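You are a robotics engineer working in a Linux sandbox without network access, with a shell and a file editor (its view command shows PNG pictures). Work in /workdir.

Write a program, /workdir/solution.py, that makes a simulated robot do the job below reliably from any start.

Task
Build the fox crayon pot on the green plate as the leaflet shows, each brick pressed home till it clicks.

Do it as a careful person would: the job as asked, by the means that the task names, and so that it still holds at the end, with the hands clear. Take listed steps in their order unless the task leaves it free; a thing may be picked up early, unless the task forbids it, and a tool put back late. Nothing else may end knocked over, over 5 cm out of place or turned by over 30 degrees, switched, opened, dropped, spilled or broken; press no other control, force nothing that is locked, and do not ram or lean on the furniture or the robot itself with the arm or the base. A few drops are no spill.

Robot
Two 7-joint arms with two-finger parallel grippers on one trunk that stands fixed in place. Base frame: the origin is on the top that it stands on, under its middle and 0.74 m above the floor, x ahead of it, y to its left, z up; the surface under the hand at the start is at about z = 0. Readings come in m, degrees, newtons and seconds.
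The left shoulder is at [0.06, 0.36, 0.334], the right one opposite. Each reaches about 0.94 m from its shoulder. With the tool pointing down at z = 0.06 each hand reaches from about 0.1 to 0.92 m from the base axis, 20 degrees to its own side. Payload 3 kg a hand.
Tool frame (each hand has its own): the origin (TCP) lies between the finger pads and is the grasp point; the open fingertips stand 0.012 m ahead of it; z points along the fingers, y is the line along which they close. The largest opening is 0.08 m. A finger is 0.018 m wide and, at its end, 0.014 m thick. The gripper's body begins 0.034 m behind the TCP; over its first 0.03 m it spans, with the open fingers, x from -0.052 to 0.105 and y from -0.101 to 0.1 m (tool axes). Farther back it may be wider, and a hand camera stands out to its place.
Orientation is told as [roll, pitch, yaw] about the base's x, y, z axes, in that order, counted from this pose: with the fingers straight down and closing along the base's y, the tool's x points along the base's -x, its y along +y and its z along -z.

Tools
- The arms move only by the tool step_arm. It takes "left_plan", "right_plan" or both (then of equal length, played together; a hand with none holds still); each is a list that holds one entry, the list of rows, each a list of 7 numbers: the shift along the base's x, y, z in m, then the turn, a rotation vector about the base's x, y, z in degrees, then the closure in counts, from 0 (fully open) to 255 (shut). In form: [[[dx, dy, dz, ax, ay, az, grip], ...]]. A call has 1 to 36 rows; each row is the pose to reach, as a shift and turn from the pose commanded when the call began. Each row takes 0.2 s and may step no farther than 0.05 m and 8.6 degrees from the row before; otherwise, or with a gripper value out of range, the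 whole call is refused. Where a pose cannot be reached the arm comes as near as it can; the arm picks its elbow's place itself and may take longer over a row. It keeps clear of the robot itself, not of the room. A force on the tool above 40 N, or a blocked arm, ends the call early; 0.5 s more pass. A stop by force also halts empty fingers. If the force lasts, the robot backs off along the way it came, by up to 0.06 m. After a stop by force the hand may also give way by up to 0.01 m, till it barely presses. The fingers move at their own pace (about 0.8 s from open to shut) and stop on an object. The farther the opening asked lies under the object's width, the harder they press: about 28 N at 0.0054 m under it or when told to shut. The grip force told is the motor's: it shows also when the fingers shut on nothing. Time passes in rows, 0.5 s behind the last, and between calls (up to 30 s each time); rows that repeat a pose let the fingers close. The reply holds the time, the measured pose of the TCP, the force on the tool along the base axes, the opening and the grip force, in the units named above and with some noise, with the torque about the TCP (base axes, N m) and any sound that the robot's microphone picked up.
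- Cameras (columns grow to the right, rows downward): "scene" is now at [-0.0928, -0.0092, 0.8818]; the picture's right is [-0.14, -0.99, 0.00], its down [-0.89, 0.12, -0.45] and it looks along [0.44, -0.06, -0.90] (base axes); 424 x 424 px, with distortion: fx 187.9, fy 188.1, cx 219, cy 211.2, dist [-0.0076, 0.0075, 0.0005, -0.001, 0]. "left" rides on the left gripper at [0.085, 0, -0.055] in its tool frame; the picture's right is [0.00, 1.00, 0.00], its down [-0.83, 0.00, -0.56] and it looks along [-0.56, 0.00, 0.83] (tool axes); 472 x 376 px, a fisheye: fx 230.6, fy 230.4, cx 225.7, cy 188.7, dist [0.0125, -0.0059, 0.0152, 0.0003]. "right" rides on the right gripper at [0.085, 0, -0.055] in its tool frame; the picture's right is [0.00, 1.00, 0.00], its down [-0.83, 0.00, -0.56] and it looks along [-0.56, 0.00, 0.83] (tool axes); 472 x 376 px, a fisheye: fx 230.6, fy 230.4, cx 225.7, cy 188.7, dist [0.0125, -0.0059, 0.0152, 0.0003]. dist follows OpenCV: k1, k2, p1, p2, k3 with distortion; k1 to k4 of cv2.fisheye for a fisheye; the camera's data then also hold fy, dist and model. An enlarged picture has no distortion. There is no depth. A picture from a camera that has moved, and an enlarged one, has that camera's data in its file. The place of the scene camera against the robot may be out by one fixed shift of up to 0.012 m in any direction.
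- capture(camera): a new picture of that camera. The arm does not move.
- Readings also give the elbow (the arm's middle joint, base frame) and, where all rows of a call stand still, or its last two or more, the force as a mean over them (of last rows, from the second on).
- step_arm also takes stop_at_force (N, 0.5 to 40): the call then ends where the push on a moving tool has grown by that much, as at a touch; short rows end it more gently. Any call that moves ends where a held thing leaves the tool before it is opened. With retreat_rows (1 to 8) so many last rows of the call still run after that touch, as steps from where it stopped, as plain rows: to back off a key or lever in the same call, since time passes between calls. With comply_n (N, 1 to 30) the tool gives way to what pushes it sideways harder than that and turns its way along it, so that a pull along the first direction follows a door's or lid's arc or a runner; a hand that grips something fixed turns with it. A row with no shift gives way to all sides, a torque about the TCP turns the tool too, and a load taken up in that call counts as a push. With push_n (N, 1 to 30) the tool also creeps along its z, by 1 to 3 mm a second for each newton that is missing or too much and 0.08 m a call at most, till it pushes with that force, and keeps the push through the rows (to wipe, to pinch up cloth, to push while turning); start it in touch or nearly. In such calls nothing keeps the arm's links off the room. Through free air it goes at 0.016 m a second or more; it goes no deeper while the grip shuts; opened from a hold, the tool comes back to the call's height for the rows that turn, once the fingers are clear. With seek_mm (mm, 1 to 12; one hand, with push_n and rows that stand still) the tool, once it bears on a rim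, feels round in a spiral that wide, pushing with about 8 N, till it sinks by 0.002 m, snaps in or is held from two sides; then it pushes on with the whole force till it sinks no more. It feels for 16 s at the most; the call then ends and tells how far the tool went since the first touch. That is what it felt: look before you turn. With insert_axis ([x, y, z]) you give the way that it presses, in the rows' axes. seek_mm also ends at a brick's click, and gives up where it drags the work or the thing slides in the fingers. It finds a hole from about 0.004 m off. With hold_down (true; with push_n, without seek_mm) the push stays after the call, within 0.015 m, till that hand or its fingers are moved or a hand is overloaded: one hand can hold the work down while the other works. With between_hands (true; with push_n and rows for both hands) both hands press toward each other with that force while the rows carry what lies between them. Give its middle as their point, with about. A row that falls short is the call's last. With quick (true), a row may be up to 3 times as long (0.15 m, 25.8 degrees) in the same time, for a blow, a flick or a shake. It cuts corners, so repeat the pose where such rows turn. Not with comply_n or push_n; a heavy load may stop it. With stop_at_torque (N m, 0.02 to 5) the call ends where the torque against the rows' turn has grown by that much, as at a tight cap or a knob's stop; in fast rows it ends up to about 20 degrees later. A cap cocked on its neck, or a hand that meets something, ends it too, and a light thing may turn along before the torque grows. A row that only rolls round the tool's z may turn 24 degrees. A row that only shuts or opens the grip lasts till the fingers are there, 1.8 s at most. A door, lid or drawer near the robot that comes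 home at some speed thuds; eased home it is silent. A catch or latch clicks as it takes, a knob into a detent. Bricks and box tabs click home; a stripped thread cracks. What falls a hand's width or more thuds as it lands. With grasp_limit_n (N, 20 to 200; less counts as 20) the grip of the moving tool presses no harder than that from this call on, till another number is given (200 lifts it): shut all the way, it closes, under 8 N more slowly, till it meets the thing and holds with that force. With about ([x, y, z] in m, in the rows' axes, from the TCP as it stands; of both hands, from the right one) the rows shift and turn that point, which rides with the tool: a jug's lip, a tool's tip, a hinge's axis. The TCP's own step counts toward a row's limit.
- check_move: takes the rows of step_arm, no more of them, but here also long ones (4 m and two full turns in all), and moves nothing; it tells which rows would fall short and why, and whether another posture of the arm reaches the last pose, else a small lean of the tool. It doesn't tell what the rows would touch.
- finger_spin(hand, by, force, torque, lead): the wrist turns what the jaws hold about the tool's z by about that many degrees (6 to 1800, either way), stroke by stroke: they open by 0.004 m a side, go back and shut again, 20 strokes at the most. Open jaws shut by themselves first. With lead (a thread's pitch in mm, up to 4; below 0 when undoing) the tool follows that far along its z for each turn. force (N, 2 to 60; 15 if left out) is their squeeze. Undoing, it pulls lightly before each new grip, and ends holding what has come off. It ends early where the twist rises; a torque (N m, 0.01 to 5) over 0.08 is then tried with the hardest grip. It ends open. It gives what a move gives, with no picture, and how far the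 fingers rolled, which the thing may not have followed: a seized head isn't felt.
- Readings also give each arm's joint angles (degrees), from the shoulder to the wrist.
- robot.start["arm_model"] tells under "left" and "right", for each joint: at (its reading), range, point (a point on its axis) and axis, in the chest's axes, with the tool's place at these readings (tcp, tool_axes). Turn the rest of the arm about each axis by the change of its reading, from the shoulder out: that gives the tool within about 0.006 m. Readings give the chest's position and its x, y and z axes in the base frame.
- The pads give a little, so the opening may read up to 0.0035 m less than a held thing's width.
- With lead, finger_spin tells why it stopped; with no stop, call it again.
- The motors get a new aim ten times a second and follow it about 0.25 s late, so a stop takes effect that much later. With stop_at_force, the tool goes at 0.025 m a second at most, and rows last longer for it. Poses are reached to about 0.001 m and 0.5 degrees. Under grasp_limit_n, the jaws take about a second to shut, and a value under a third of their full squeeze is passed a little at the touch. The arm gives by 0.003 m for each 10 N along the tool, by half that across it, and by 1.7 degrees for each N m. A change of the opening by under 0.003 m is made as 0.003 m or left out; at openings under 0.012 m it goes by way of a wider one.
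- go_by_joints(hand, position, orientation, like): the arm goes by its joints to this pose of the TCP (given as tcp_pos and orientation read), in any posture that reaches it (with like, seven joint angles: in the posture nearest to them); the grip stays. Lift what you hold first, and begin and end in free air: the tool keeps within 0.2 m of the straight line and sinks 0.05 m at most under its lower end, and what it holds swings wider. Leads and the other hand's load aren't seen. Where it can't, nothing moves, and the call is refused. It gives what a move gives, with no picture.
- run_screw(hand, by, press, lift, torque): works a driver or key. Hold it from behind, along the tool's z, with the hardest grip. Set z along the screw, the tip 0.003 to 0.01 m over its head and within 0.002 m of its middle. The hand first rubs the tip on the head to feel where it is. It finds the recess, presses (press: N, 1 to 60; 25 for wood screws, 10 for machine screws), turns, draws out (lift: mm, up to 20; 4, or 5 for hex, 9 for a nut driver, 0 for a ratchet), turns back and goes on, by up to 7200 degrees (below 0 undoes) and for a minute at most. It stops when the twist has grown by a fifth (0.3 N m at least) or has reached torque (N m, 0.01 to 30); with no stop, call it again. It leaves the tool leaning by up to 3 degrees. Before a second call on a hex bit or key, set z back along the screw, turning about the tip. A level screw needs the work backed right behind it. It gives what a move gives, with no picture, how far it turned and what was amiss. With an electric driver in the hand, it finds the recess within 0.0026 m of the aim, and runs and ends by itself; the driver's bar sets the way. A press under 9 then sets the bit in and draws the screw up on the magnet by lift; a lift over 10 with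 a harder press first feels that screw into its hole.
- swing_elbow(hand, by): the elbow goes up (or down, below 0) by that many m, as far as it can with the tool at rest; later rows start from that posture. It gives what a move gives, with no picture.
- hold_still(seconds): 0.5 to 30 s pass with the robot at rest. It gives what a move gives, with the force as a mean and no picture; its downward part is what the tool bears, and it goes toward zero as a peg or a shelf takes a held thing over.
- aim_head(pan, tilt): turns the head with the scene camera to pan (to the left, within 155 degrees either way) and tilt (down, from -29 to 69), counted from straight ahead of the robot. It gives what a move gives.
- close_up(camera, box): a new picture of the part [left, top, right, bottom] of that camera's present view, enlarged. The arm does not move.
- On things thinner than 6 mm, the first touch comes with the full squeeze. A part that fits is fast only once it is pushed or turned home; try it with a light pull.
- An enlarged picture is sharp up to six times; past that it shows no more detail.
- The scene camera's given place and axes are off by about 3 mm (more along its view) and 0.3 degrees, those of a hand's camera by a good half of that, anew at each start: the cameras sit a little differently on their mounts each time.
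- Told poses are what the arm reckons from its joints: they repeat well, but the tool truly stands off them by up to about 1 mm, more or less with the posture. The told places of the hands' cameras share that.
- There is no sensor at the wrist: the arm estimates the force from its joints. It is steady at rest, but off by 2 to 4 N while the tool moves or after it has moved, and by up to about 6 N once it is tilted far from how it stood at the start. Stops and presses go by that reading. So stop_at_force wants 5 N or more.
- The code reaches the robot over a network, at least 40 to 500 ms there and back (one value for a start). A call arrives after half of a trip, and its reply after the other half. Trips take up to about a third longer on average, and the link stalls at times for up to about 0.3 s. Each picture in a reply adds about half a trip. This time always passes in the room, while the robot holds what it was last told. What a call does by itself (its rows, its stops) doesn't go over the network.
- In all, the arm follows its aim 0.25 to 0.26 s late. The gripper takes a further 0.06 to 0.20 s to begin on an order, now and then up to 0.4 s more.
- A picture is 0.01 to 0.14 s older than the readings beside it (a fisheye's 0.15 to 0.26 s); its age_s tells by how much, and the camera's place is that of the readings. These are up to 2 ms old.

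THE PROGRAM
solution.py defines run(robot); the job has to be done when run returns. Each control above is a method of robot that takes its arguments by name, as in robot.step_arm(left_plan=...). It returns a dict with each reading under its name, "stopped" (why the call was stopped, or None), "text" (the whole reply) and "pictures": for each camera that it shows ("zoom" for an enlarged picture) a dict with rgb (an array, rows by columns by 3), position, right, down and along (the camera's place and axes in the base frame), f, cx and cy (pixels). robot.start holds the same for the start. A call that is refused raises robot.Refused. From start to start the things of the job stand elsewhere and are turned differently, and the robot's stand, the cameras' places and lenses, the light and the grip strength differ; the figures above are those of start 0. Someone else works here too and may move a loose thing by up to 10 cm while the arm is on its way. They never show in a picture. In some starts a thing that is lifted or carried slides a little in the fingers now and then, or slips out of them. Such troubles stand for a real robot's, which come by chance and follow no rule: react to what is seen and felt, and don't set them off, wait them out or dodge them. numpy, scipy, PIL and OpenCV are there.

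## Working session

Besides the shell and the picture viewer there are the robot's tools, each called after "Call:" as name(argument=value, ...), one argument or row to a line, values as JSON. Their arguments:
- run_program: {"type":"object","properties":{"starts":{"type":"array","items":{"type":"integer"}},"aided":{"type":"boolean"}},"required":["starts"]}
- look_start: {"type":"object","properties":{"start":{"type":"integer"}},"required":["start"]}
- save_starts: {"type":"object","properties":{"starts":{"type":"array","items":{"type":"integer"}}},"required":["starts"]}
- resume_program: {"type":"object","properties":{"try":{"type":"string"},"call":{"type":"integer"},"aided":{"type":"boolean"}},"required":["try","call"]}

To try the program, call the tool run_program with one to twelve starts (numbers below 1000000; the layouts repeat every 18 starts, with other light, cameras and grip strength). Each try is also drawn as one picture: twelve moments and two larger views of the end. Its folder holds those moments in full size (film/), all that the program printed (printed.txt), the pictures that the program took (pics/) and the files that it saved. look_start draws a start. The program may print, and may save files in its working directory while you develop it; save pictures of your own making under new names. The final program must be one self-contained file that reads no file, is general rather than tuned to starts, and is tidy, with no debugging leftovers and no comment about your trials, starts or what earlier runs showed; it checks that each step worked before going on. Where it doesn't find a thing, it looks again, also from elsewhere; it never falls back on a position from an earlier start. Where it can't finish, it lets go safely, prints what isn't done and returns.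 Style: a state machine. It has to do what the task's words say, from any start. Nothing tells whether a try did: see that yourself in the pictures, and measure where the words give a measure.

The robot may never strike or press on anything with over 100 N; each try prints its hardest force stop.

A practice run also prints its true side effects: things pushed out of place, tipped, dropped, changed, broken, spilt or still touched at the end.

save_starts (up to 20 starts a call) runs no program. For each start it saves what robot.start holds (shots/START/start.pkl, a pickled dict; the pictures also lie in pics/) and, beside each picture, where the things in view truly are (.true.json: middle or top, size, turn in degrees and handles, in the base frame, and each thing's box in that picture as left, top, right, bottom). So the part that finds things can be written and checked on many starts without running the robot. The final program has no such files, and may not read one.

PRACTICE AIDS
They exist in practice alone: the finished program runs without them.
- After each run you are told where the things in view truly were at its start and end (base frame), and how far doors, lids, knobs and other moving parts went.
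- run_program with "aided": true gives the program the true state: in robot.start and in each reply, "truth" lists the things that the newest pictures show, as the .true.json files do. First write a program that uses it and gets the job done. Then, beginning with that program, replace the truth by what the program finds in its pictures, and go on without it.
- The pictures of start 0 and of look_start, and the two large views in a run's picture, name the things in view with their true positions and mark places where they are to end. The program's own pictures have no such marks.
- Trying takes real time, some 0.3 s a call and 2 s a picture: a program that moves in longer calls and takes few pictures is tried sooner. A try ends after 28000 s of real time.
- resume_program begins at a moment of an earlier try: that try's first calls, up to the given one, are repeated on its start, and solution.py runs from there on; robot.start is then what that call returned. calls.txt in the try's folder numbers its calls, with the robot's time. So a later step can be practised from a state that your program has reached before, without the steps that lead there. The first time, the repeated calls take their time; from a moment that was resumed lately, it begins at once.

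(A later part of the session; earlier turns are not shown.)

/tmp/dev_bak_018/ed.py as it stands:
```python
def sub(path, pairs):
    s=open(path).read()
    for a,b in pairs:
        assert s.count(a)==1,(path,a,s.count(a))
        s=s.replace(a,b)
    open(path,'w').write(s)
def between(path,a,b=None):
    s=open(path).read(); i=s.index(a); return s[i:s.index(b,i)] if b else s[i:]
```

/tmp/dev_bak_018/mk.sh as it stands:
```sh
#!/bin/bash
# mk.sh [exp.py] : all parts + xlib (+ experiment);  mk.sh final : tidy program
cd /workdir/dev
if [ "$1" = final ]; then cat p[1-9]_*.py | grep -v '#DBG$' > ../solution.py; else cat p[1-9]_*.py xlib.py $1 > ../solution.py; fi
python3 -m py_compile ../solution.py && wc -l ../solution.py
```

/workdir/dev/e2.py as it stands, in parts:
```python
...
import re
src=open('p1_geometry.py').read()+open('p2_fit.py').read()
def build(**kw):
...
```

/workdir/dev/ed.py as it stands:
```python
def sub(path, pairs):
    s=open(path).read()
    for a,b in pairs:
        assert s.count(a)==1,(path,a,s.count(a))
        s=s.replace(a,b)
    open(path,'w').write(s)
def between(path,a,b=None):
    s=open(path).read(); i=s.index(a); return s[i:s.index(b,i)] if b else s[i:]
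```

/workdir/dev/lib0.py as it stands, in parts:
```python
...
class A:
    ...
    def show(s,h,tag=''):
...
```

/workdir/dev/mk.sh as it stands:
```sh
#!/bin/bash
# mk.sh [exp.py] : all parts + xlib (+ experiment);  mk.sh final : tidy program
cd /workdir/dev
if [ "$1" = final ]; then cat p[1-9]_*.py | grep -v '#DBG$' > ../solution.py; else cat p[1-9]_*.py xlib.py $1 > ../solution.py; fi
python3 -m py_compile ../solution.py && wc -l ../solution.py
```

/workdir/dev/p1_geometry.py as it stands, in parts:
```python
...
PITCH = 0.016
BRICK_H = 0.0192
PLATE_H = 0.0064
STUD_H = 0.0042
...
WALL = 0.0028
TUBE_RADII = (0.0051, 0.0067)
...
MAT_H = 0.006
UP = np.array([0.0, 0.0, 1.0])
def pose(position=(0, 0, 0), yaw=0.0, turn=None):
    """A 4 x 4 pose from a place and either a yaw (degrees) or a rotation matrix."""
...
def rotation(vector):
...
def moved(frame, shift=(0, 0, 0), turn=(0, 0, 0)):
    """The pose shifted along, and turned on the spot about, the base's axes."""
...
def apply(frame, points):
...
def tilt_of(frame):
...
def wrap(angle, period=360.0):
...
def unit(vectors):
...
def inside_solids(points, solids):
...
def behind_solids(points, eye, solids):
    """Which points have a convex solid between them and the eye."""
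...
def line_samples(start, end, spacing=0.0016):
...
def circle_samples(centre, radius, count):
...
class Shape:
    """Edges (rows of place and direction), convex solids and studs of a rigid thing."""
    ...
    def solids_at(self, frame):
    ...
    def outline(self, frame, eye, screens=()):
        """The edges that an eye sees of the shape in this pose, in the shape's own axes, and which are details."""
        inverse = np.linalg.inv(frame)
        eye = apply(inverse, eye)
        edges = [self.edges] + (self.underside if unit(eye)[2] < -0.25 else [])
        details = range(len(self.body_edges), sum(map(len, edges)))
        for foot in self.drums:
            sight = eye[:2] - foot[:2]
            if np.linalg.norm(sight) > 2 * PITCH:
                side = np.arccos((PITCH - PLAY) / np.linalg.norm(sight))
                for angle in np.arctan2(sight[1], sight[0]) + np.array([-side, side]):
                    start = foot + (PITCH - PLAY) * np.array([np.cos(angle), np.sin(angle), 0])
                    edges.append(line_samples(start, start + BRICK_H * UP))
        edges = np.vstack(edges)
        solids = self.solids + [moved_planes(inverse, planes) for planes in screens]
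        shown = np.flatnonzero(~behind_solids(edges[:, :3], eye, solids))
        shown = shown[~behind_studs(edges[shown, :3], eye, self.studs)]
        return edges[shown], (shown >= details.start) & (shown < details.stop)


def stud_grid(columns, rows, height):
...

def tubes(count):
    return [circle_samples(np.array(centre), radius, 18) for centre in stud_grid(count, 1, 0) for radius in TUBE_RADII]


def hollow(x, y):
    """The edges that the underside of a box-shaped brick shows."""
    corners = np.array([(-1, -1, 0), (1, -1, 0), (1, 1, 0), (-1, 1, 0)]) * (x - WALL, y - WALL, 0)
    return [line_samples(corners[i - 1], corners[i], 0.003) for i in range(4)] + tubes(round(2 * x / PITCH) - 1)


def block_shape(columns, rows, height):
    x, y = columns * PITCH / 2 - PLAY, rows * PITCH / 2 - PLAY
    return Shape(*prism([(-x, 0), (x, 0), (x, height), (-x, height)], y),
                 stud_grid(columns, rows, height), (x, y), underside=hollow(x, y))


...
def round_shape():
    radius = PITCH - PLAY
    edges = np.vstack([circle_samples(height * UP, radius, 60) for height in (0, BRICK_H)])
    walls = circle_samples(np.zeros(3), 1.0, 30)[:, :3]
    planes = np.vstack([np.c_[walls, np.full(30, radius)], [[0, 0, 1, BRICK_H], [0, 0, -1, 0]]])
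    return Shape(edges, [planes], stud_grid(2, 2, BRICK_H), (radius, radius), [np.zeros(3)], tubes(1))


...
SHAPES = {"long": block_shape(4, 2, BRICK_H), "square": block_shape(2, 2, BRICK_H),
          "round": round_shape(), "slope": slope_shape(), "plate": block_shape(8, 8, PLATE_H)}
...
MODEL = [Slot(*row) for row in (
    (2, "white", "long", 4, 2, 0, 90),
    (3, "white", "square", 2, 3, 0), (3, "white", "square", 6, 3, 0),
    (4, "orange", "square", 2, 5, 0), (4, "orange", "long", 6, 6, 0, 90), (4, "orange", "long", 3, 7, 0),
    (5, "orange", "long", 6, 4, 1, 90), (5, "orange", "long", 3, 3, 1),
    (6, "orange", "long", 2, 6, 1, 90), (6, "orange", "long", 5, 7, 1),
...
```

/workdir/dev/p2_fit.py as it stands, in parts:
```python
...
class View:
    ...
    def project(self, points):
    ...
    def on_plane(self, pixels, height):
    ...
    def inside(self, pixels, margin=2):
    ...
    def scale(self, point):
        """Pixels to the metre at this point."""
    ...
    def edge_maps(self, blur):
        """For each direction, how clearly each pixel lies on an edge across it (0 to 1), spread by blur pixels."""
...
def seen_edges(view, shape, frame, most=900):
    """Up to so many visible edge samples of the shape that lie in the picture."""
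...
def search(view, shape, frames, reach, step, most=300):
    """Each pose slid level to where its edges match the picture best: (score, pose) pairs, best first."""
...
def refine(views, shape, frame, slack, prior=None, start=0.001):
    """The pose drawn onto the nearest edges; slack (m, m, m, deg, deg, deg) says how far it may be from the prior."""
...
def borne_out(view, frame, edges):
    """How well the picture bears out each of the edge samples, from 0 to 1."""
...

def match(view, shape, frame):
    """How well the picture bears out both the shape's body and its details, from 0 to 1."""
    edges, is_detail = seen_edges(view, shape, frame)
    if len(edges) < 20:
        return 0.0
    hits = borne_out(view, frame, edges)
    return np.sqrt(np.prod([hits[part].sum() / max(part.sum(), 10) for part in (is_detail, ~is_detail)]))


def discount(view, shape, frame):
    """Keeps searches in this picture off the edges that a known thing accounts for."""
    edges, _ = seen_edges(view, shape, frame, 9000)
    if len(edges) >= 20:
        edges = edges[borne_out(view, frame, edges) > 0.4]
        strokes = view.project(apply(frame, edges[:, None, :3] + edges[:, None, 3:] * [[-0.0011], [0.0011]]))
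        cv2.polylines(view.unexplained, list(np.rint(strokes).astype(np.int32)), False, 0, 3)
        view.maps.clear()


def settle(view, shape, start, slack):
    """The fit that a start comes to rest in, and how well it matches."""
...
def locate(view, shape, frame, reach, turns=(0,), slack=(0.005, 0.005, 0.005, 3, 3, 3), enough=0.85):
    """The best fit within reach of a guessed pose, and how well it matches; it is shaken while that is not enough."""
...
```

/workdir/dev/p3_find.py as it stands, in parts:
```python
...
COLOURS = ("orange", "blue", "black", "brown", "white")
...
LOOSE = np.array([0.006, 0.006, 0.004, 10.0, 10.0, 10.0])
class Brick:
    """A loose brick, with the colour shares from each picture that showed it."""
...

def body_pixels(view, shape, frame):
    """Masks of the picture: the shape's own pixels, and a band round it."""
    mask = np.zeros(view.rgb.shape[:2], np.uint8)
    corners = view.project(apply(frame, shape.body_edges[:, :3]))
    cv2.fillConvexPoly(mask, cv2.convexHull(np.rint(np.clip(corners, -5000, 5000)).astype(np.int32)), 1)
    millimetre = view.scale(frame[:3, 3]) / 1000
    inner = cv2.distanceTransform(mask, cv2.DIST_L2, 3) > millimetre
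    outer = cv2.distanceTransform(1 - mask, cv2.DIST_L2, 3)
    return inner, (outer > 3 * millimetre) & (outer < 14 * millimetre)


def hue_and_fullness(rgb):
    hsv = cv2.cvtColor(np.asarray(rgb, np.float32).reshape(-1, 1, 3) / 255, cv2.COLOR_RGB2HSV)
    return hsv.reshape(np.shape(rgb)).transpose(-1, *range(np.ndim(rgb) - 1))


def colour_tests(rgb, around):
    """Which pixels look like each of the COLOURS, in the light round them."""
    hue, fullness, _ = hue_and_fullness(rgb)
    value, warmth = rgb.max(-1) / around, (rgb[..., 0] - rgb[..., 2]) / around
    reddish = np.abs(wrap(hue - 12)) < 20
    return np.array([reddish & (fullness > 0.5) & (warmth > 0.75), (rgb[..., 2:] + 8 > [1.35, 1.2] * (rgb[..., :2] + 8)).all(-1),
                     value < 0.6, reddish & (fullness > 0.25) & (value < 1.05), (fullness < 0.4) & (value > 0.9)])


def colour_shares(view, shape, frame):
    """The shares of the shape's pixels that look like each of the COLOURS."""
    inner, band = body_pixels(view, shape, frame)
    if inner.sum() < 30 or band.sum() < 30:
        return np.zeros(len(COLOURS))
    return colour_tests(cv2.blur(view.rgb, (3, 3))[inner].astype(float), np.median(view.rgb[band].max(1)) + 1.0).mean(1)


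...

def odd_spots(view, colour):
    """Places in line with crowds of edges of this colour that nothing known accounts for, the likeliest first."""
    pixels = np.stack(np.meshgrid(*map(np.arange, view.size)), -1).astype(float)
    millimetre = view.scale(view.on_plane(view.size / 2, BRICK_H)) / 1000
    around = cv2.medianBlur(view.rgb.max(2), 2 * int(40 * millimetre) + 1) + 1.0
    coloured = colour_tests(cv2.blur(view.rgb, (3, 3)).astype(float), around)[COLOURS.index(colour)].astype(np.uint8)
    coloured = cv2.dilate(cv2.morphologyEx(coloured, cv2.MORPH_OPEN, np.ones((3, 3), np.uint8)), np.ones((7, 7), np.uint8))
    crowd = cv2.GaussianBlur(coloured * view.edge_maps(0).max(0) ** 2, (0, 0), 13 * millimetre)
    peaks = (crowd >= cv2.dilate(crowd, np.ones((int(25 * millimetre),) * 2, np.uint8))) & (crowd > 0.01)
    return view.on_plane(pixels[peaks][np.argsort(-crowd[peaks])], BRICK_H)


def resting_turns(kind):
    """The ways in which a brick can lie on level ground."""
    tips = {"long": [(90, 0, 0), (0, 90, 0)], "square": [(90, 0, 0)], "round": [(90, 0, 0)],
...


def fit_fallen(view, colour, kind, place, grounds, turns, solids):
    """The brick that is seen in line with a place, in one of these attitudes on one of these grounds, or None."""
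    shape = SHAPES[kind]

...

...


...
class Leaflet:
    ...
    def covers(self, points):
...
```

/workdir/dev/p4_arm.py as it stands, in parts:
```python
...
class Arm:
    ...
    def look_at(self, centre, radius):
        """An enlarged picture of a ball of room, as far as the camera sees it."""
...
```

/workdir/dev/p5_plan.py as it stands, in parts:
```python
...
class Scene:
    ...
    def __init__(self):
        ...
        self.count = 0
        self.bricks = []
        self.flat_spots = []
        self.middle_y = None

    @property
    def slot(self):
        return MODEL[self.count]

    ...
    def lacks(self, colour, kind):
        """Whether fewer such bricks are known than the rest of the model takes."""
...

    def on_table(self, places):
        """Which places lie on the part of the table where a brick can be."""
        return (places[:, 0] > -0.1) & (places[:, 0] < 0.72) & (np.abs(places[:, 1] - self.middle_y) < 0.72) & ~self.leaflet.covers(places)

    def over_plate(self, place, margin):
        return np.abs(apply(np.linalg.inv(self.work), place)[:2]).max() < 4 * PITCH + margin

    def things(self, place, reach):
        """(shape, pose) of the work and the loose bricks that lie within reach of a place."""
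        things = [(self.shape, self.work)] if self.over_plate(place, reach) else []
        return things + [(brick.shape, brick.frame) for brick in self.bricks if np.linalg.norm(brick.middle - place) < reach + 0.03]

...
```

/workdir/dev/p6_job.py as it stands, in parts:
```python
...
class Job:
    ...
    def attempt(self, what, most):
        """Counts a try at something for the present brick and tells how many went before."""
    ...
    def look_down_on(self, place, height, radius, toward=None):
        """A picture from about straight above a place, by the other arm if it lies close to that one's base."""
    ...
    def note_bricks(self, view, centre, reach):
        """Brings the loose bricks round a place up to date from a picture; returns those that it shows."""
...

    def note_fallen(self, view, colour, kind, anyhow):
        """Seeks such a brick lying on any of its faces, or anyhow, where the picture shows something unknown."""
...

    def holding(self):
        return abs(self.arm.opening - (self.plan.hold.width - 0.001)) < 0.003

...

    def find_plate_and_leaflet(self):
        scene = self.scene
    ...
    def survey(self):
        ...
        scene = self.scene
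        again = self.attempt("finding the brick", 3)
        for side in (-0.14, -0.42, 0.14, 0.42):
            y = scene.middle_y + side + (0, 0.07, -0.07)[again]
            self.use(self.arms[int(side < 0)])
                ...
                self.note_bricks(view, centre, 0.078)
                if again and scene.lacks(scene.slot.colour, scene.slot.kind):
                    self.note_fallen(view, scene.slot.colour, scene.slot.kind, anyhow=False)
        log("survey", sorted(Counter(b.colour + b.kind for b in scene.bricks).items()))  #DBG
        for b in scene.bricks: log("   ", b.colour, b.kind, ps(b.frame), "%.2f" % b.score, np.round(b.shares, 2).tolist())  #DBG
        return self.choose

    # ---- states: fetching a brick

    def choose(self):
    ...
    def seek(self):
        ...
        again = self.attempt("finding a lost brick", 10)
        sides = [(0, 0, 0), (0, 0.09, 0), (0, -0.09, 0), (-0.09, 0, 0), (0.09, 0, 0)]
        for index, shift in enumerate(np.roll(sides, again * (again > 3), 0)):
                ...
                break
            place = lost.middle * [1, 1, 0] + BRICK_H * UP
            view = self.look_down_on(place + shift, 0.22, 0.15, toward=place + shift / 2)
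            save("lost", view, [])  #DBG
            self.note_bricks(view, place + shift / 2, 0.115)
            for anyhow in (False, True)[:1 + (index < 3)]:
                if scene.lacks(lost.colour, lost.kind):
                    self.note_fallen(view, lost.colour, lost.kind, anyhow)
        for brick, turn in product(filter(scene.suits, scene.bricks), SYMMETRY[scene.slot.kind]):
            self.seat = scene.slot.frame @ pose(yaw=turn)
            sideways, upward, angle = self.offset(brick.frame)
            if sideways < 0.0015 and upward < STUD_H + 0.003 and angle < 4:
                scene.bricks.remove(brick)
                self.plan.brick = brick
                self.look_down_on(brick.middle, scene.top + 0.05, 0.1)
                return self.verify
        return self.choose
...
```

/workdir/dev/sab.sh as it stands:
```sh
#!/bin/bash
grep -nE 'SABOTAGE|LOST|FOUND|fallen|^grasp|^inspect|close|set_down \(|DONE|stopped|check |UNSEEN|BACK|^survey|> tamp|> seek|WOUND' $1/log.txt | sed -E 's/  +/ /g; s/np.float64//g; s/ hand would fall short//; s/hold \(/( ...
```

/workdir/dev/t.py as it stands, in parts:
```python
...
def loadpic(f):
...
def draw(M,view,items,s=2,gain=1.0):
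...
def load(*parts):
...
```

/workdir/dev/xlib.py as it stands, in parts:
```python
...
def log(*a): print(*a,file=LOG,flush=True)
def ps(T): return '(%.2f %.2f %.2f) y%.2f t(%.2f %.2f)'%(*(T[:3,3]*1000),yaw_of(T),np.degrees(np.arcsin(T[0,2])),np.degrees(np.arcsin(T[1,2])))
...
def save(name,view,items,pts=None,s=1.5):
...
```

View /tmp/m.png

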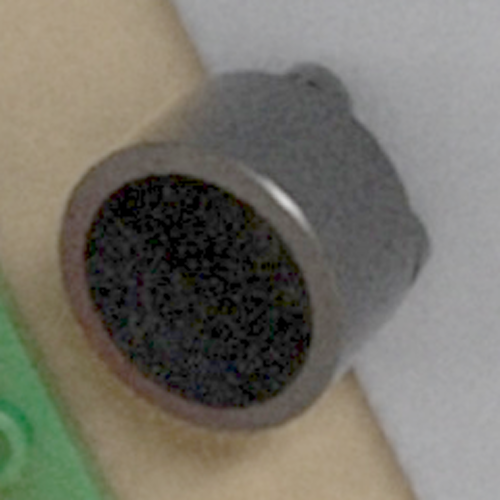

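View /workdir/runs/023_start5/film.png

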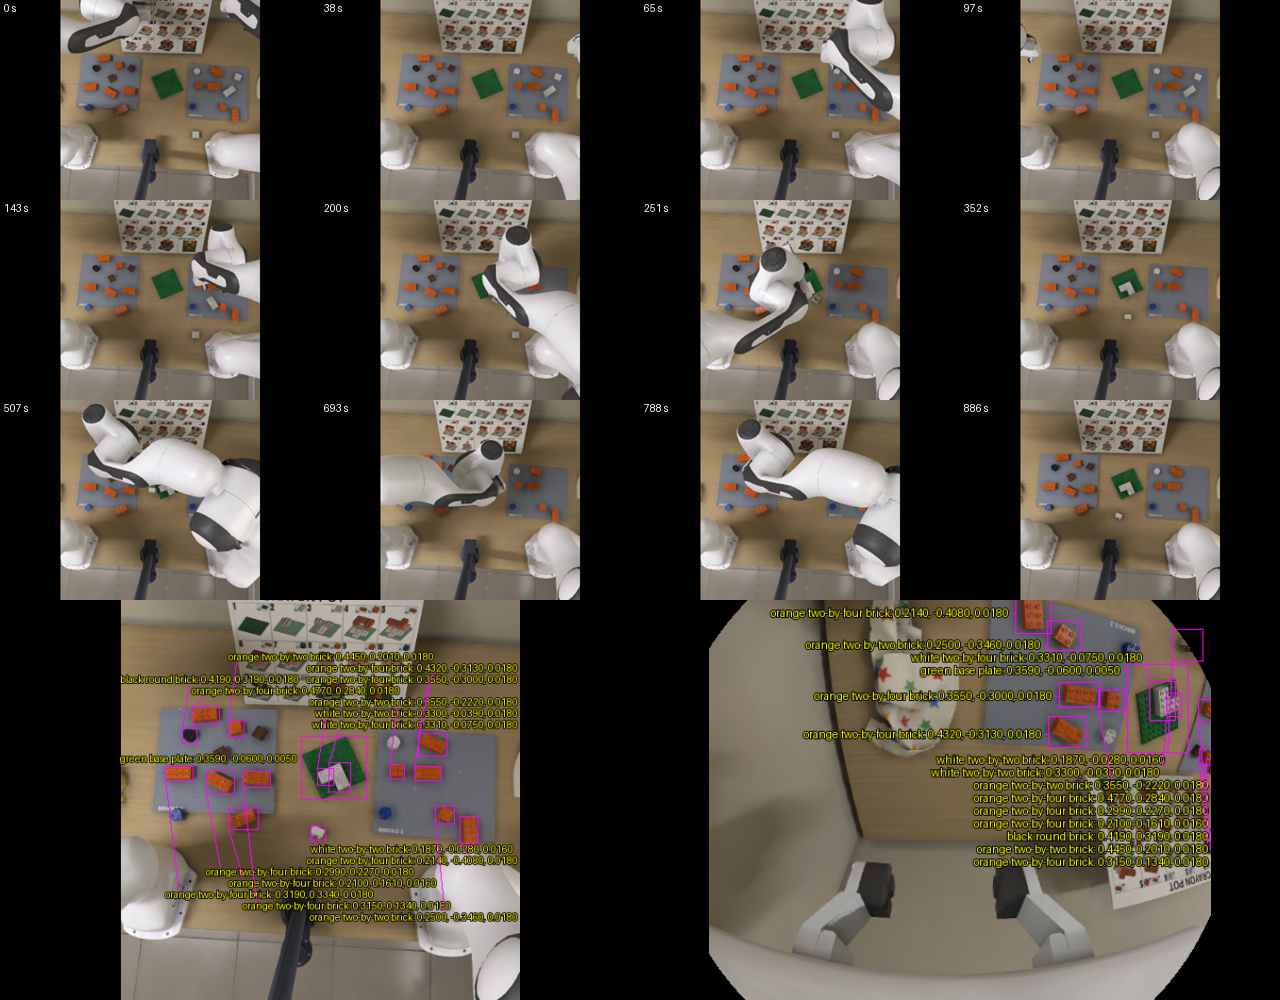

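```bash
cd /workdir/dev; python3 - <<'E'
from ed import *
sub('p1_geometry.py',[
('''    return Shape(edges, [planes], stud_grid(2, 2, BRICK_H), (radius, radius), [np.zeros(3)], tubes(1))''',
 '''    return Shape(edges, [planes], stud_grid(2, 2, BRICK_H), (radius, radius), [np.zeros(3)],
                 [circle_samples(np.zeros(3), radius - WALL, 50)])'''),
(between('p1_geometry.py','def tubes(','def block_shape'),
'''def hollow(x, y):
    """The edges that the underside of a box-shaped brick shows: its walls and its tubes."""
    corners = np.array([(-1, -1, 0), (1, -1, 0), (1, 1, 0), (-1, 1, 0)]) * (x - WALL, y - WALL, 0)
    tubes = np.array(stud_grid(round(2 * x / PITCH) - 1, 1, 0))
    return ([line_samples(corners[i - 1], corners[i], 0.003) for i in range(4)]
            + [circle_samples(centre, radius, 18) for centre, radius in product(tubes, TUBE_RADII)])


'''),
('unit(eye)[2] < -0.25','unit(eye)[2] < -0.3'),
])
sub('p2_fit.py',[(between('p2_fit.py','def match(','def discount'),
'''def match(view, shape, frame, strict=False):
    """How well the picture bears out the shape's body and its details, from 0 to 1; if strict, details have to show."""
    edges, is_detail = seen_edges(view, shape, frame)
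    if len(edges) < 20:
        return 0.0
    hits = borne_out(view, frame, edges)
    body = hits[~is_detail].sum() / max((~is_detail).sum(), 10)
    unseen = max(30 - is_detail.sum(), 0)
    return np.sqrt(body * (hits[is_detail].sum() + unseen * body * (not strict)) / (is_detail.sum() + unseen))


''')])
sub('p3_find.py',[
(between('p3_find.py','def body_pixels','def hue_and'),
'''def silhouette(view, shape, frame):
    mask = np.zeros(view.rgb.shape[:2], np.uint8)
    corners = view.project(apply(frame, shape.edges[:, :3]))
    return cv2.fillConvexPoly(mask, cv2.convexHull(np.rint(np.clip(corners, -5000, 5000)).astype(np.int32)), 1)


def body_pixels(view, shape, frame):
    """Masks of the picture: the shape's own pixels, and a band round it."""
    mask = silhouette(view, shape, frame)
    millimetre = view.scale(frame[:3, 3]) / 1000
    inner = cv2.distanceTransform(mask, cv2.DIST_L2, 3) > 1.5 * millimetre
    outer = cv2.distanceTransform(1 - mask, cv2.DIST_L2, 3)
    return inner, (outer > 3 * millimetre) & (outer < 14 * millimetre)


'''),
(between('p3_find.py','    reddish = np.abs','def colour_shares'),
'''    red, green, blue = np.moveaxis(rgb + 8, -1, 0)
    reddish = np.abs(wrap(hue - 12)) < 20
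    return np.array([reddish & (fullness > 0.5) & (warmth > 0.75), (blue > 1.35 * red) & (blue > 1.2 * green),
                     (value < 0.6) & (green < 1.35 * red), reddish & (fullness > 0.25) & (value < 1.05),
                     (fullness < 0.4) & (value > 0.9)])


'''),
(between('p3_find.py','def odd_spots','def resting_turns'),
'''def odd_spots(view, colour, bricks):
    """Places in line with a patch of this colour beside the known bricks, or with a crowd of its unexplained edges."""
    pixels = np.stack(np.meshgrid(*map(np.arange, view.size)), -1).astype(float)
    millimetre = view.scale(view.on_plane(view.size / 2, BRICK_H)) / 1000

    def block(side):
        return np.ones((max(2, int(side * millimetre)),) * 2, np.uint8)

    rgb, around = cv2.blur(view.rgb, (3, 3)).astype(float), cv2.medianBlur(view.rgb, 2 * int(40 * millimetre) + 1) + 1.0
    coloured = colour_tests(rgb, around.max(2))[COLOURS.index(colour)].astype(np.float32)
    known = cv2.dilate(sum((silhouette(view, *brick) for brick in bricks), np.zeros_like(view.unexplained)), block(5))
    contrast = np.linalg.norm(np.log((rgb + 20) / (around + 20)), axis=2)
    patches = cv2.morphologyEx(coloured * (known == 0) * np.minimum(contrast, 1.2) ** 2, cv2.MORPH_OPEN, block(5))
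    edges = cv2.dilate(cv2.morphologyEx(coloured, cv2.MORPH_OPEN, block(2)), block(5)) * view.edge_maps(0).max(0) ** 2
    found = []
    for clues, least in ((patches, 0.02), (edges, 0.01)):
        crowd = cv2.GaussianBlur(clues, (0, 0), 12 * millimetre)
        peaks = (crowd >= cv2.dilate(crowd, block(25))) & (crowd > least)
        found.append(view.on_plane(pixels[peaks][np.argsort(-crowd[peaks])], BRICK_H))
    return found


'''),
(between('p3_find.py','def fit_fallen','def find_plate'),
'''def rests(shape, frame, solids):
    """Whether a brick can lie so: not in the table or in a solid, and not in mid-air."""
    lowest, edges = shape.lowest(frame), apply(frame, shape.body_edges[:, :3])
    return (lowest > -0.008 and not inside_solids(apply(frame, shape.studs * [1, 1, 0.5]), solids).any()
            and (lowest < MAT_H + 0.008 or inside_solids(edges - 0.013 * UP, solids).any()))


def fit_fallen(view, colour, kind, place, grounds, turns, solids):
    """The bricks that may lie in line with a place, in one of these attitudes on one of these grounds."""
    shape, index = SHAPES[kind], COLOURS.index(colour)

    def possible(frame):
        return rests(shape, frame, solids) and view.inside(view.project(apply(frame, shape.edges[:, :3]))).all()

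    def best(fits):
        return sorted(((match(view, shape, fit, strict=True), fit) for fit, _ in fits if possible(fit)), key=lambda pair: -pair[0])

    frames = []
    for turn, ground in product(turns, grounds):
        centred = pose(turn=turn) @ pose(-BRICK_H / 2 * UP)
        frames.append(moved(centred, view.on_plane(view.project(place), ground - shape.lowest(centred))))
    starts = [frame for _, frame in search(view, shape, frames, 0.0175, 0.0025, 120)[:400] if possible(frame)]
    starts = [frame for _, frame in search(view, shape, starts[:80], 0.0026, 0.0013, 250)]
    fits = [settle(view, shape, refine([view], shape, start, LOOSE, start=0.0025), LOOSE) for start in starts[:16]]
    fits += [locate(view, shape, frame, 0.003, slack=LOOSE) for _, frame in best(fits)[:2]]
    for score, frame in best(fits)[:1]: log("      fallen", ps(frame), "%.2f" % score, np.round(colour_shares(view, shape, frame), 2))  #DBG
    return [Brick(kind, frame, score, [np.eye(len(COLOURS))[index]] * 9) for score, frame in best(fits)
            if score > 0.5 and colour_shares(view, shape, frame)[index] > 0.15][:3]


def confirm(brick, first, second):
    """Refits a brick that was found in one picture to a second from elsewhere, and scores it by both."""
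    views, shape = (first, second), brick.shape
    sight = unit(brick.middle - first.eye)
    starts = search(second, shape, [moved(brick.frame, depth * sight) for depth in np.arange(-0.012, 0.013, 0.002)], 0.001, 0.001)
    fits = [brick.frame] + [refine(views, shape, refine(views, shape, start, LOOSE, start=0.002), LOOSE) for _, start in starts[:3]]
    scores = [min(max(match(view, shape, fit, strict=True) for view in views), *(match(view, shape, fit) for view in views))
              for fit in fits]
    brick.frame, brick.score = fits[np.argmax(scores)], max(scores)


'''),
])
sub('p5_plan.py',[
(between('p5_plan.py','    def on_table','    def over_plate'),
'''    def on_table(self, places):
        """Which places lie on the part of the table where a brick can be."""
        x, y = places[:, 0], places[:, 1]
        return (x > 0.06) & (x < 0.72) & (np.abs(y - self.middle_y) < 0.72) & ~self.leaflet.covers(places)

    def all_bricks(self):
        """(shape, pose) of each brick, built in or loose."""
        return ([(SHAPES[slot.kind], self.work @ slot.frame) for slot in MODEL[:self.count]]
                + [(brick.shape, brick.frame) for brick in self.bricks])

'''),
])
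sub('p6_job.py',[
(between('p6_job.py','    def note_fallen','    def holding'),
'''    def close_view(self, place):
        """A close picture of a place with what is known there marked off, and the solids of that."""
        view = self.arm.look_at(place, 0.07)
        things = self.scene.things(place, 0.07)
        for thing in things:
            discount(view, *thing)
        solids = [planes for shape, frame in things for planes in shape.solids_at(frame)]
        view.screens += solids
        return view, solids

    def suspects(self, view, colour, kind, anyhow):
        """(brick, close picture) wherever such a brick seems to lie on any of its faces, or else anyhow."""
        scene = self.scene
        centre = view.on_plane(view.size / 2, BRICK_H)
        if scene.over_plate(centre, 0.05):
            frame, score = locate(view, scene.shape, scene.work, 0.012, (-4, 0, 4), enough=0.6)
            scene.work = frame if score > 0.55 else scene.work
        for thing in scene.things(centre, 0.2):
            discount(view, *thing)
        dump("odd", view, scene, colour, kind)  #DBG
        patches, crowds = (list(spots[scene.on_table(spots) & ~behind_solids(spots, view.eye, view.screens[:7])
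                                      & (np.linalg.norm(spots - view.eye, axis=1) < 0.42)])
                           for spots in odd_spots(view, colour, scene.all_bricks()))
        spots = patches[:1] + crowds[:1] + patches[1:3] + crowds[1:2]
        spots = [spot for i, spot in enumerate(spots) if all(np.linalg.norm(spot - other) > 0.012 for other in spots[:i])]
        save("odd", view, [], np.reshape(spots, (-1, 3)))  #DBG
        found = []
        for tilted, spot in product((False, True)[:1 + anyhow], spots):
            view, solids = self.close_view(spot)
            grounds = [MAT_H / 2, *np.arange(PLATE_H + STUD_H, scene.top + 0.001 if scene.over_plate(spot, 0.04) else 0, BRICK_H)]
            turns = Rotation.random(6000 // len(grounds)).as_matrix() if tilted else resting_turns(kind)
            bricks = fit_fallen(view, colour, kind, spot, grounds, turns, solids)
            found += [(brick, view) for brick in bricks]
            save("fallen", view, [(b.shape, b.frame) for b in bricks[:1]]); dump("fallen", view, scene, colour, kind, spot)  #DBG
            if any(brick.score > 0.75 for brick in bricks):
                break
        return sorted(found, key=lambda pair: -pair[0].score)[:6]

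    def note_fallen(self, suspects):
        """Takes in the suspect that the present view, from elsewhere, bears out best."""
        for brick, first in suspects:
            if np.linalg.norm(first.eye - (self.arm.pose @ self.arm.camera)[:3, 3]) > 0.04:
                view, solids = self.close_view(brick.middle)
                confirm(brick, first, view)
                log("      confirm", ps(brick.frame), "%.2f" % brick.score); save("confirm", view, [(brick.shape, brick.frame)]); dump("confirm", view, self.scene, brick.colour, brick.kind, brick.middle)  #DBG
                if brick.score > 0.6 and rests(brick.shape, brick.frame, solids):
                    yield brick

'''),
('''                if again and scene.lacks(scene.slot.colour, scene.slot.kind):
                    self.note_fallen(view, scene.slot.colour, scene.slot.kind, anyhow=False)
''','''                if again and scene.lacks(scene.slot.colour, scene.slot.kind):
                    suspects += self.suspects(view, scene.slot.colour, scene.slot.kind, anyhow=False)
'''),
('''        again = self.attempt("finding the brick", 3)
''','''        again = self.attempt("finding the brick", 3)
        suspects = []
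'''),
('''  #DBG
        return self.choose

    # ---- states: fetching''','''  #DBG
        if suspects and scene.lacks(scene.slot.colour, scene.slot.kind):
            self.lost = max((brick for brick, _ in suspects), key=lambda brick: brick.score)
            return self.seek
        return self.choose

    # ---- states: fetching'''),
(between('p6_job.py','        sides = [(0, 0, 0), (0, 0.09','        for brick, turn in product(filter'),
'''        place = lost.middle * [1, 1, 0] + BRICK_H * UP
        suspects = []
        for index, shift in enumerate(0.09 * np.array([(0, 0, 0), (0, 1, 0), (-1, 0, 0), (0, -1, 0), (1, 0, 0), (0, 0, 0)])):
            if not scene.lacks(lost.colour, lost.kind):
                break
            shift = rotation(45 * again * UP) @ shift
            view = self.look_down_on(place + shift, 0.22, 0.15, toward=place + shift / 2)
            save("lost", view, [])  #DBG
            self.note_bricks(view, place + shift / 2, 0.115)
            if scene.lacks(lost.colour, lost.kind):
                scene.bricks += sorted(self.borne_out(suspects), key=lambda brick: -brick.score)[:1]
                if not scene.lacks(lost.colour, lost.kind): log("FOUND", lost.colour, lost.kind, ps(scene.bricks[-1].frame), "tilt %.0f" % tilt_of(scene.bricks[-1].frame))  #DBG
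            if scene.lacks(lost.colour, lost.kind):
                suspects = self.suspects(view, lost.colour, lost.kind, anyhow=True)
'''),
('''    def note_fallen(self, suspects):
        """Takes in the suspect that the present view, from elsewhere, bears out best."""''','''    def borne_out(self, suspects):
        """The suspects that a picture from the hand's present place, elsewhere, bears out."""'''),
])
open('xlib.py','a').write('''def dump(name,view,scene,*more):
    import pickle
    pic=dict(rgb=view.rgb,position=view.eye,right=view.axes[0],down=view.axes[1],along=view.axes[2],f=view.f,cx=view.centre[0],cy=view.centre[1])
    NPIC[0]+=1
    pickle.dump(dict(pic=pic,screens=view.screens,work=scene.work,count=scene.count,bricks=[(b.kind,b.frame,b.score,b.shares) for b in scene.bricks],leaflet=(scene.leaflet.frame,scene.leaflet.half_width),middle=scene.middle_y,more=more),open('%03d_%s.pkl'%(NPIC[0],name),'wb'))
''')
E
./mk.sh exp_drop.py; cat b6.py | head -50; cat t.py
```

```text
1954 ../solution.py
from b1 import *
M=load(1,2,3)
def slope(lip,x0):
    x=M['PITCH']-M['PLAY'];H=M['BRICK_H']
    return M['Shape'](*M['prism']([(-x,0),(x,0),(x,lip),(x0,H),(-x,H)],x),M['stud_grid'](2,2,H)[:2],half=(x,x))
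cs=[(run,c) for run in ('017_start4','018_start20','018_start6','018_start7','018_start5') for c in cases(M,run) if c['type']=='close' and c['kind']=='slope']
print(len(cs))
views=[M['View'](loadpic(c['f'])) for r,c in cs]
for lip in (0.0064,0.0068,0.0070,0.0072,0.0075):
  for x0 in (0,):
    sh=slope(lip,x0); out=[]
    for v,(r,c) in zip(views,cs):
        F,s=M['locate'](v,sh,M['pose'](c['T'][:3,3],M['yaw_of'](c['T'])),0.004,(-4,0,4),M['LOOSE'],enough=0)
        out.append((M['match'](v,sh,F)[0],M['tilt_of'](F)))
    print(lip,x0,np.round([o[0] for o in out],2),np.round([o[1] for o in out],1))
ims=[draw(M,v,[],1,1.6) for v in views[:8]]
for i,im in enumerate(ims): cv2.imwrite(f'/tmp/s{i}.png',im)
import json,glob,sys,time
import numpy as np, cv2
sys.path.insert(0,'/workdir/dev')
from mont import mont
def loadpic(f):
    j=json.load(open(f[:-3]+'json')); j['rgb']=cv2.imread(f)[:,:,::-1].copy(); return j
def draw(M,view,items,s=2,gain=1.0):
    im=cv2.resize(np.clip(view.rgb[:,:,::-1]*gain,0,255).astype(np.uint8),None,fx=s,fy=s,interpolation=cv2.INTER_CUBIC)
    for shape,T in items:
        e,_=M['seen_edges'](view,shape,T,5000)
        for p in view.project(M['apply'](T,e[:,:3])):
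            cv2.circle(im,tuple(np.rint(((p+0.5)*s-0.5)*16).astype(int)),14,(255,0,255),-1,cv2.LINE_AA,4)
    return im
def load(*parts):
    M={}
    import glob
    for f in sorted(glob.glob('/workdir/dev/p[0-9]*.py')):
        if not parts or int(f.split('/')[-1][1]) in parts: exec(compile(open(f).read(),f,'exec'),M)
    return M
def ps(M,T): return '(%.2f %.2f %.2f) yaw %.2f tilt(%.2f %.2f)'%(*(T[:3,3]*1000),M['yaw_of'](T),np.degrees(T[0,2]),np.degrees(T[1,2]))
```

```bash
cd /workdir/dev; python3 - <<'E'
from ed import *
sub('p3_find.py',[("corners = view.project(apply(frame, shape.edges[:, :3]))\n    return","corners = view.project(apply(frame, shape.body_edges[:, :3]))\n    return"),("> 1.5 * millimetre","> millimetre")])
E
cat > b8.py <<'E'
from t import *
M=load(1,2,3); M['log']=print; M['ps']=lambda T: ps(M,T)
def raw(run,name):
    im=cv2.resize(cv2.imread(f'/workdir/runs/{run}/{name}'),(32,32),interpolation=cv2.INTER_AREA).astype(float)
    best=min((np.abs(np.clip(cv2.resize(cv2.imread(f),(32,32),interpolation=cv2.INTER_AREA)*1.2,0,255)-im).mean(),f) for f in glob.glob(f'/workdir/runs/{run}/pics/*zoom*.png'))
    return best
if __name__=='__main__':
  for run,name,col in (('023_start5','025_lost.jpg','white'),('023_start21','026_lost.jpg','white'),('023_start2','151_lost.jpg','black')):
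    d,f=raw(run,name); print(d,f)
    v=M['View'](loadpic(f))
    a,b=M['odd_spots'](v,col,[])
    print(np.round(a[:5,:2]*1000),np.round(b[:3,:2]*1000))
  for n in ('154_fallen.jpg','163_fallen.jpg'):
    d,f=raw('023_start2',n); print(d,f)
E
export OMP_NUM_THREADS=1; python3 b8.py | tr -d '\n' | sed 's/  */ /g'
```

```text
0.5105468749999982 /workdir/runs/023_start5/pics/219_zoom.png[[ 345. -71.] [ 188. -77.] [ 352. -148.] [ 244. 104.] [ 1. -41.]] [[ 339. -67.] [ 199. -203.] [ 22. -9.]]0.8888671874999976 /workdir/runs/023_start21/pics/205_zoom.png[[332. 212.] [330. 160.] [256. 168.] [543. -4.] [538. 55.]] [[323. 185.] [335. 210.] [538. 55.]]0.4942708333333312 /workdir/runs/023_start2/pics/731_zoom.png[[377. 181.] [398. 86.] [629. 257.] [684. 192.] [184. 106.]] [[572. 36.] [675. 179.] [182. 109.]]0.4796223958333319 /workdir/runs/023_start2/pics/733_zoom.png0.4783854166666653 /workdir/runs/023_start2/pics/743_zoom.png
```

```bash
cd /workdir/dev; export OMP_NUM_THREADS=1; python3 - <<'E'
from b8 import *
vs=[M['View'](loadpic(f'/workdir/runs/023_start2/pics/{n}_zoom.png')) for n in (733,743)]
t=time.time()
bs=M['fit_fallen'](vs[0],'black','round',np.array([.377,.181,.0192]),[0.003],M['resting_turns']('round'),[])
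print(time.time()-t)
for b in bs:
    print(ps(M,b.frame),b.score,M['tilt_of'](b.frame)); M['confirm'](b,*vs); print('  ->',ps(M,b.frame),b.score,M['tilt_of'](b.frame))
print(time.time()-t)
E
./mk.sh exp_drop.py
```

```text
      fallen (376.44 178.29 26.86) yaw -155.43 tilt(8.29 1.32) 0.62 [0.   0.   0.98 0.32 0.  ]
1.5054113864898682
(376.44 178.29 26.86) yaw -155.43 tilt(8.29 1.32) 0.6182357885555807 171.57764007005147
  -> (375.94 178.32 29.57) yaw -177.32 tilt(5.68 -5.89) 0.4487310803060347 171.78804060258426
(376.40 178.27 27.16) yaw -89.91 tilt(8.29 1.12) 0.6155834402158772 171.60146717685856
  -> (375.94 178.39 29.52) yaw -89.61 tilt(6.00 -6.91) 0.4425338526404541 170.8073576919218
(376.50 178.30 26.61) yaw -86.77 tilt(8.34 1.78) 0.5980398935490728 171.4440849629527
  -> (375.69 178.02 30.48) yaw -98.26 tilt(10.29 -6.68) 0.4370804671534346 167.6388489090141
1.855055332183838
1954 ../solution.py
```

```bash
cd /workdir/dev; export OMP_NUM_THREADS=1; python3 - <<'E'
from b8 import *
vs=[M['View'](loadpic(f'/workdir/runs/023_start2/pics/{n}_zoom.png')) for n in (733,743)]
bs=M['fit_fallen'](vs[0],'black','round',np.array([.377,.181,.0192]),[0.003],M['resting_turns']('round'),[])
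b=bs[0]; F0=b.frame.copy(); M['confirm'](b,*vs)
ims=[]
for v,F in ((vs[0],F0),(vs[0],b.frame),(vs[1],b.frame)):
    c=v.project(b.middle); v2=v.rgb; v.rgb=(255*(v.rgb/255.)**0.5).astype(np.uint8)
    im=draw(M,v,[(b.shape,F)],4); v.rgb=v2
    x,y=(c*4).astype(int); ims.append(im[y-240:y+240,x-240:x+240])
cv2.imwrite('/tmp/m.png',np.hstack(ims))
E
```

```text
      fallen (376.44 178.29 26.86) yaw -155.43 tilt(8.29 1.32) 0.62 [0.   0.   0.98 0.32 0.  ]
```

View /tmp/m.png

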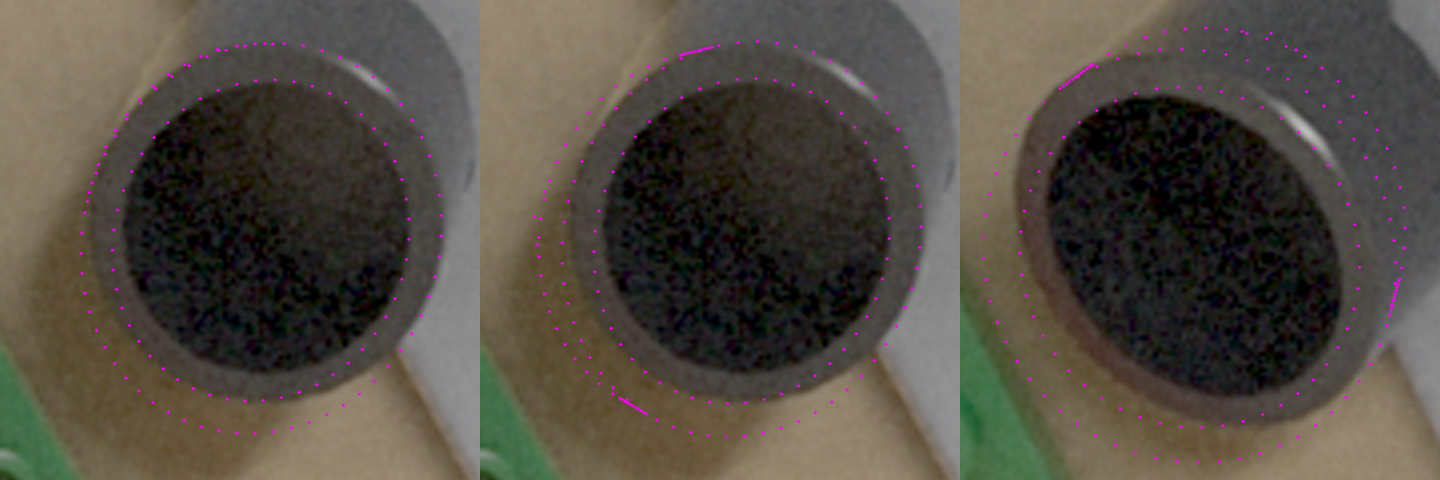

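```bash
cd /workdir/dev; export OMP_NUM_THREADS=1; python3 - <<'E'
from b8 import *
vs=[M['View'](loadpic(f'/workdir/runs/023_start2/pics/{n}_zoom.png')) for n in (733,743)]
for k in (0,1):
  t=time.time()
  bs=M['fit_fallen'](vs[k],'black','round',np.array([.377,.181,.0192]),[0.003,0.0106,.03],M['Rotation'].random(2000).as_matrix(),[])
  print(time.time()-t)
  for b in bs:
    print(ps(M,b.frame),round(b.score,2),M['tilt_of'](b.frame)); M['confirm'](b,vs[k],vs[1-k]); print('  ->',ps(M,b.frame),round(b.score,2),M['tilt_of'](b.frame),b.shape.lowest(b.frame))
E
```

```text
      fallen (376.52 179.08 24.10) yaw -174.69 tilt(-2.33 21.99) 0.81 [0.   0.   0.99 0.25 0.  ]
16.15975022315979
(376.52 179.08 24.10) yaw -174.69 tilt(-2.33 21.99) 0.81 157.29763697483273
  -> (375.52 178.78 28.59) yaw 175.96 tilt(-2.60 22.19) 0.59 157.04397359935749 0.00155301080216734
(376.48 179.07 24.22) yaw -174.72 tilt(-2.47 21.97) 0.81 157.3020966653907
  -> (375.52 178.76 28.58) yaw 174.95 tilt(-2.98 22.56) 0.59 156.60148662197557 0.0014323867281966322
(376.52 179.08 24.09) yaw -84.78 tilt(-2.39 21.95) 0.81 157.33211900500558
  -> (375.48 178.75 28.70) yaw -83.12 tilt(-1.98 22.22) 0.58 157.0900230851869 0.002186531006328877
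      fallen (376.55 177.24 23.38) yaw 94.26 tilt(-2.00 22.41) 0.86 [0.   0.   0.99 0.17 0.  ]
16.576493501663208
(376.55 177.24 23.38) yaw 94.26 tilt(-2.00 22.41) 0.86 156.88109542332992
  -> (375.39 178.83 29.14) yaw 71.04 tilt(-2.68 22.17) 0.55 157.05949692907188 0.0016940901377925158
(376.57 177.22 23.31) yaw 94.31 tilt(-2.01 22.38) 0.85 156.90881096135953
  -> (375.47 178.81 28.80) yaw 82.52 tilt(-2.76 22.24) 0.57 156.97758164138457 0.0016819836851791649
(376.56 177.23 23.33) yaw -85.75 tilt(-1.95 22.42) 0.85 156.87261891839154
  -> (375.47 178.80 28.80) yaw -97.86 tilt(-2.71 22.22) 0.57 157.00580442215553 0.001678249341556505
```

```bash
cd /workdir/dev; export OMP_NUM_THREADS=1; python3 - <<'E'
from b8 import *
vs=[M['View'](loadpic(f'/workdir/runs/023_start2/pics/{n}_zoom.png')) for n in (733,743)]
bs=M['fit_fallen'](vs[1],'black','round',np.array([.377,.181,.0192]),[0.003],M['Rotation'].random(3000).as_matrix(),[])
b=bs[0]; M['confirm'](b,vs[1],vs[0]); F0=b.frame
sh=b.shape
for r in (0.0122,0.0124,0.0126,0.0128,0.013):
    sh.underside=[M['circle_samples'](np.zeros(3),r,50)]
    F=M['refine'](vs,sh,M['refine'](vs,sh,F0,M['LOOSE']),M['LOOSE'],start=0.0006)
    print(r,ps(M,F),[round(M['match'](v,sh,F),2) for v in vs])
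sh.underside=[M['circle_samples'](np.zeros(3),0.0126,50)]
F=M['refine'](vs,sh,M['refine'](vs,sh,F0,M['LOOSE']),M['LOOSE'],start=0.0006)
ims=[]
for v in vs:
    c=v.project(b.middle); v2=v.rgb; v.rgb=(255*(v.rgb/255.)**0.5).astype(np.uint8)
    im=draw(M,v,[(b.shape,F)],4); v.rgb=v2
    x,y=(c*4).astype(int); ims.append(im[y-320:y+320,x-320:x+320])
cv2.imwrite('/tmp/m.png',np.hstack(ims))
E
```

```text
      fallen (376.55 177.25 23.41) yaw -175.56 tilt(-2.03 22.42) 0.85 [0.   0.   0.99 0.17 0.  ]
0.0122 (375.16 178.87 29.81) yaw -175.70 tilt(-0.84 20.04) [np.float64(0.59), np.float64(0.61)]
0.0124 (375.30 178.92 29.56) yaw -174.59 tilt(-1.06 20.25) [np.float64(0.73), np.float64(0.69)]
0.0126 (375.33 178.93 29.25) yaw -172.87 tilt(-1.43 20.77) [np.float64(0.78), np.float64(0.69)]
0.0128 (375.49 178.81 28.55) yaw -177.33 tilt(-2.17 21.85) [np.float64(0.73), np.float64(0.7)]
0.013 (375.35 178.86 29.32) yaw 166.37 tilt(-3.30 22.54) [np.float64(0.59), np.float64(0.64)]
```

View /tmp/m.png

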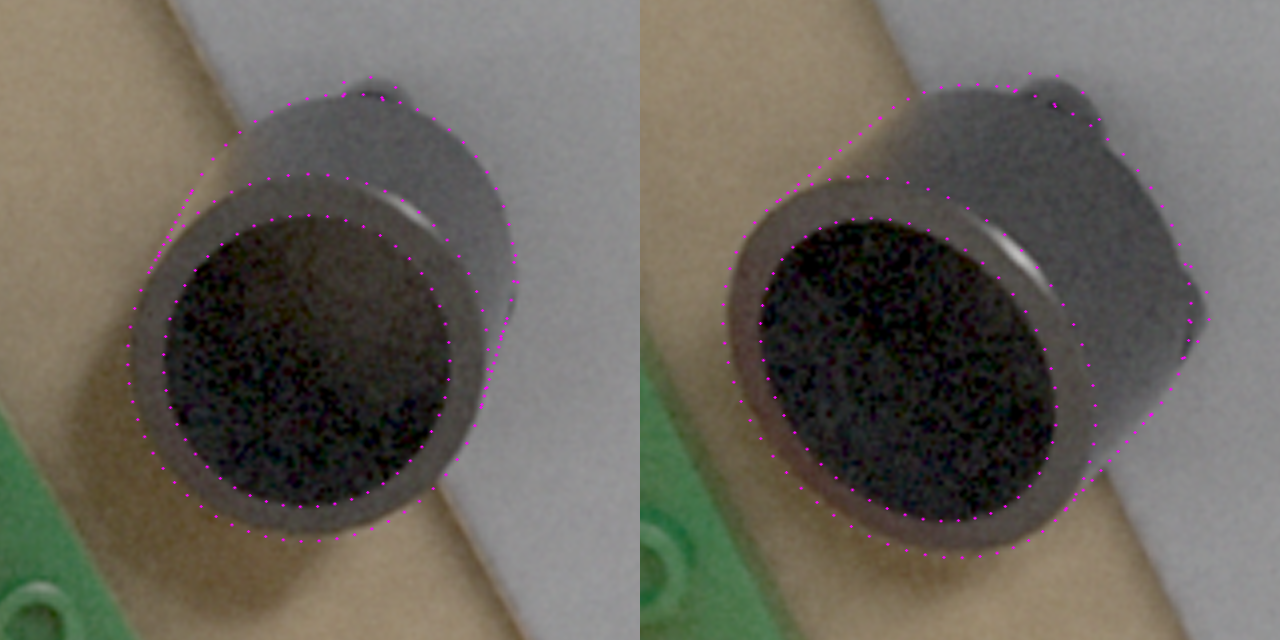

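```bash
cd /workdir/dev; python3 - <<'E'
from ed import *
sub('p1_geometry.py',[("radius - WALL, 50)","0.8 * PITCH, 50)")])
sub('p3_find.py',[(between('p3_find.py','def confirm','def find_plate'),
'''def confirm(brick, eye, view):
    """Whether a brick that an eye found is borne out by a picture from elsewhere, to which it is then fitted."""
    sight = unit(brick.middle - eye)
    starts = [moved(brick.frame, depth * sight) for depth in np.arange(-0.012, 0.013, 0.003)]
    for _, start in search(view, brick.shape, starts, 0.002, 0.001)[:1]:
        fit, score = locate(view, brick.shape, start, 0.002, slack=LOOSE)
        log("      confirm", ps(fit), "%.2f %.2f" % (brick.score, score))  #DBG
        if score > 0.6 and score + brick.score > 1.3 and fit[:3, 2] @ brick.frame[:3, 2] > 0.96:
            brick.frame, brick.score = fit, (score + brick.score) / 2
            return True
    return False


'''),
('''    return [Brick(kind, frame, score, [np.eye(len(COLOURS))[index]] * 9) for score, frame in best(fits)
            if score > 0.5 and colour_shares(view, shape, frame)[index] > 0.15][:3]
''','''    bricks = []
    for score, frame in best(fits):
        if (score > 0.5 and all(frame[:3, 2] @ other.frame[:3, 2] < 0.97 for other in bricks)
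                and colour_shares(view, shape, frame)[index] > 0.15):
            bricks.append(Brick(kind, frame, score, [np.eye(len(COLOURS))[index]] * 9))
    return bricks[:3]
''')])
sub('p6_job.py',[(between('p6_job.py','        for brick, first in suspects:','    def holding'),
'''        for brick, eye in suspects:
            if np.linalg.norm(eye - (self.arm.pose @ self.arm.camera)[:3, 3]) > 0.04:
                view, solids = self.close_view(brick.middle)
                if confirm(brick, eye, view) and rests(brick.shape, brick.frame, solids):
                    yield brick
                save("confirm", view, [(brick.shape, brick.frame)]); dump("confirm", view, self.scene, brick.colour, brick.kind, brick.middle)  #DBG

'''),
("found += [(brick, view) for brick in bricks]","found += [(brick, view.eye) for brick in bricks]"),
("(brick, close picture) wherever","(brick, eye that saw it) wherever")])
E
sed -i 's/|fallen|/|fallen|confirm|/' sab.sh; ./mk.sh exp_drop.py
```

```text
1959 ../solution.py
```

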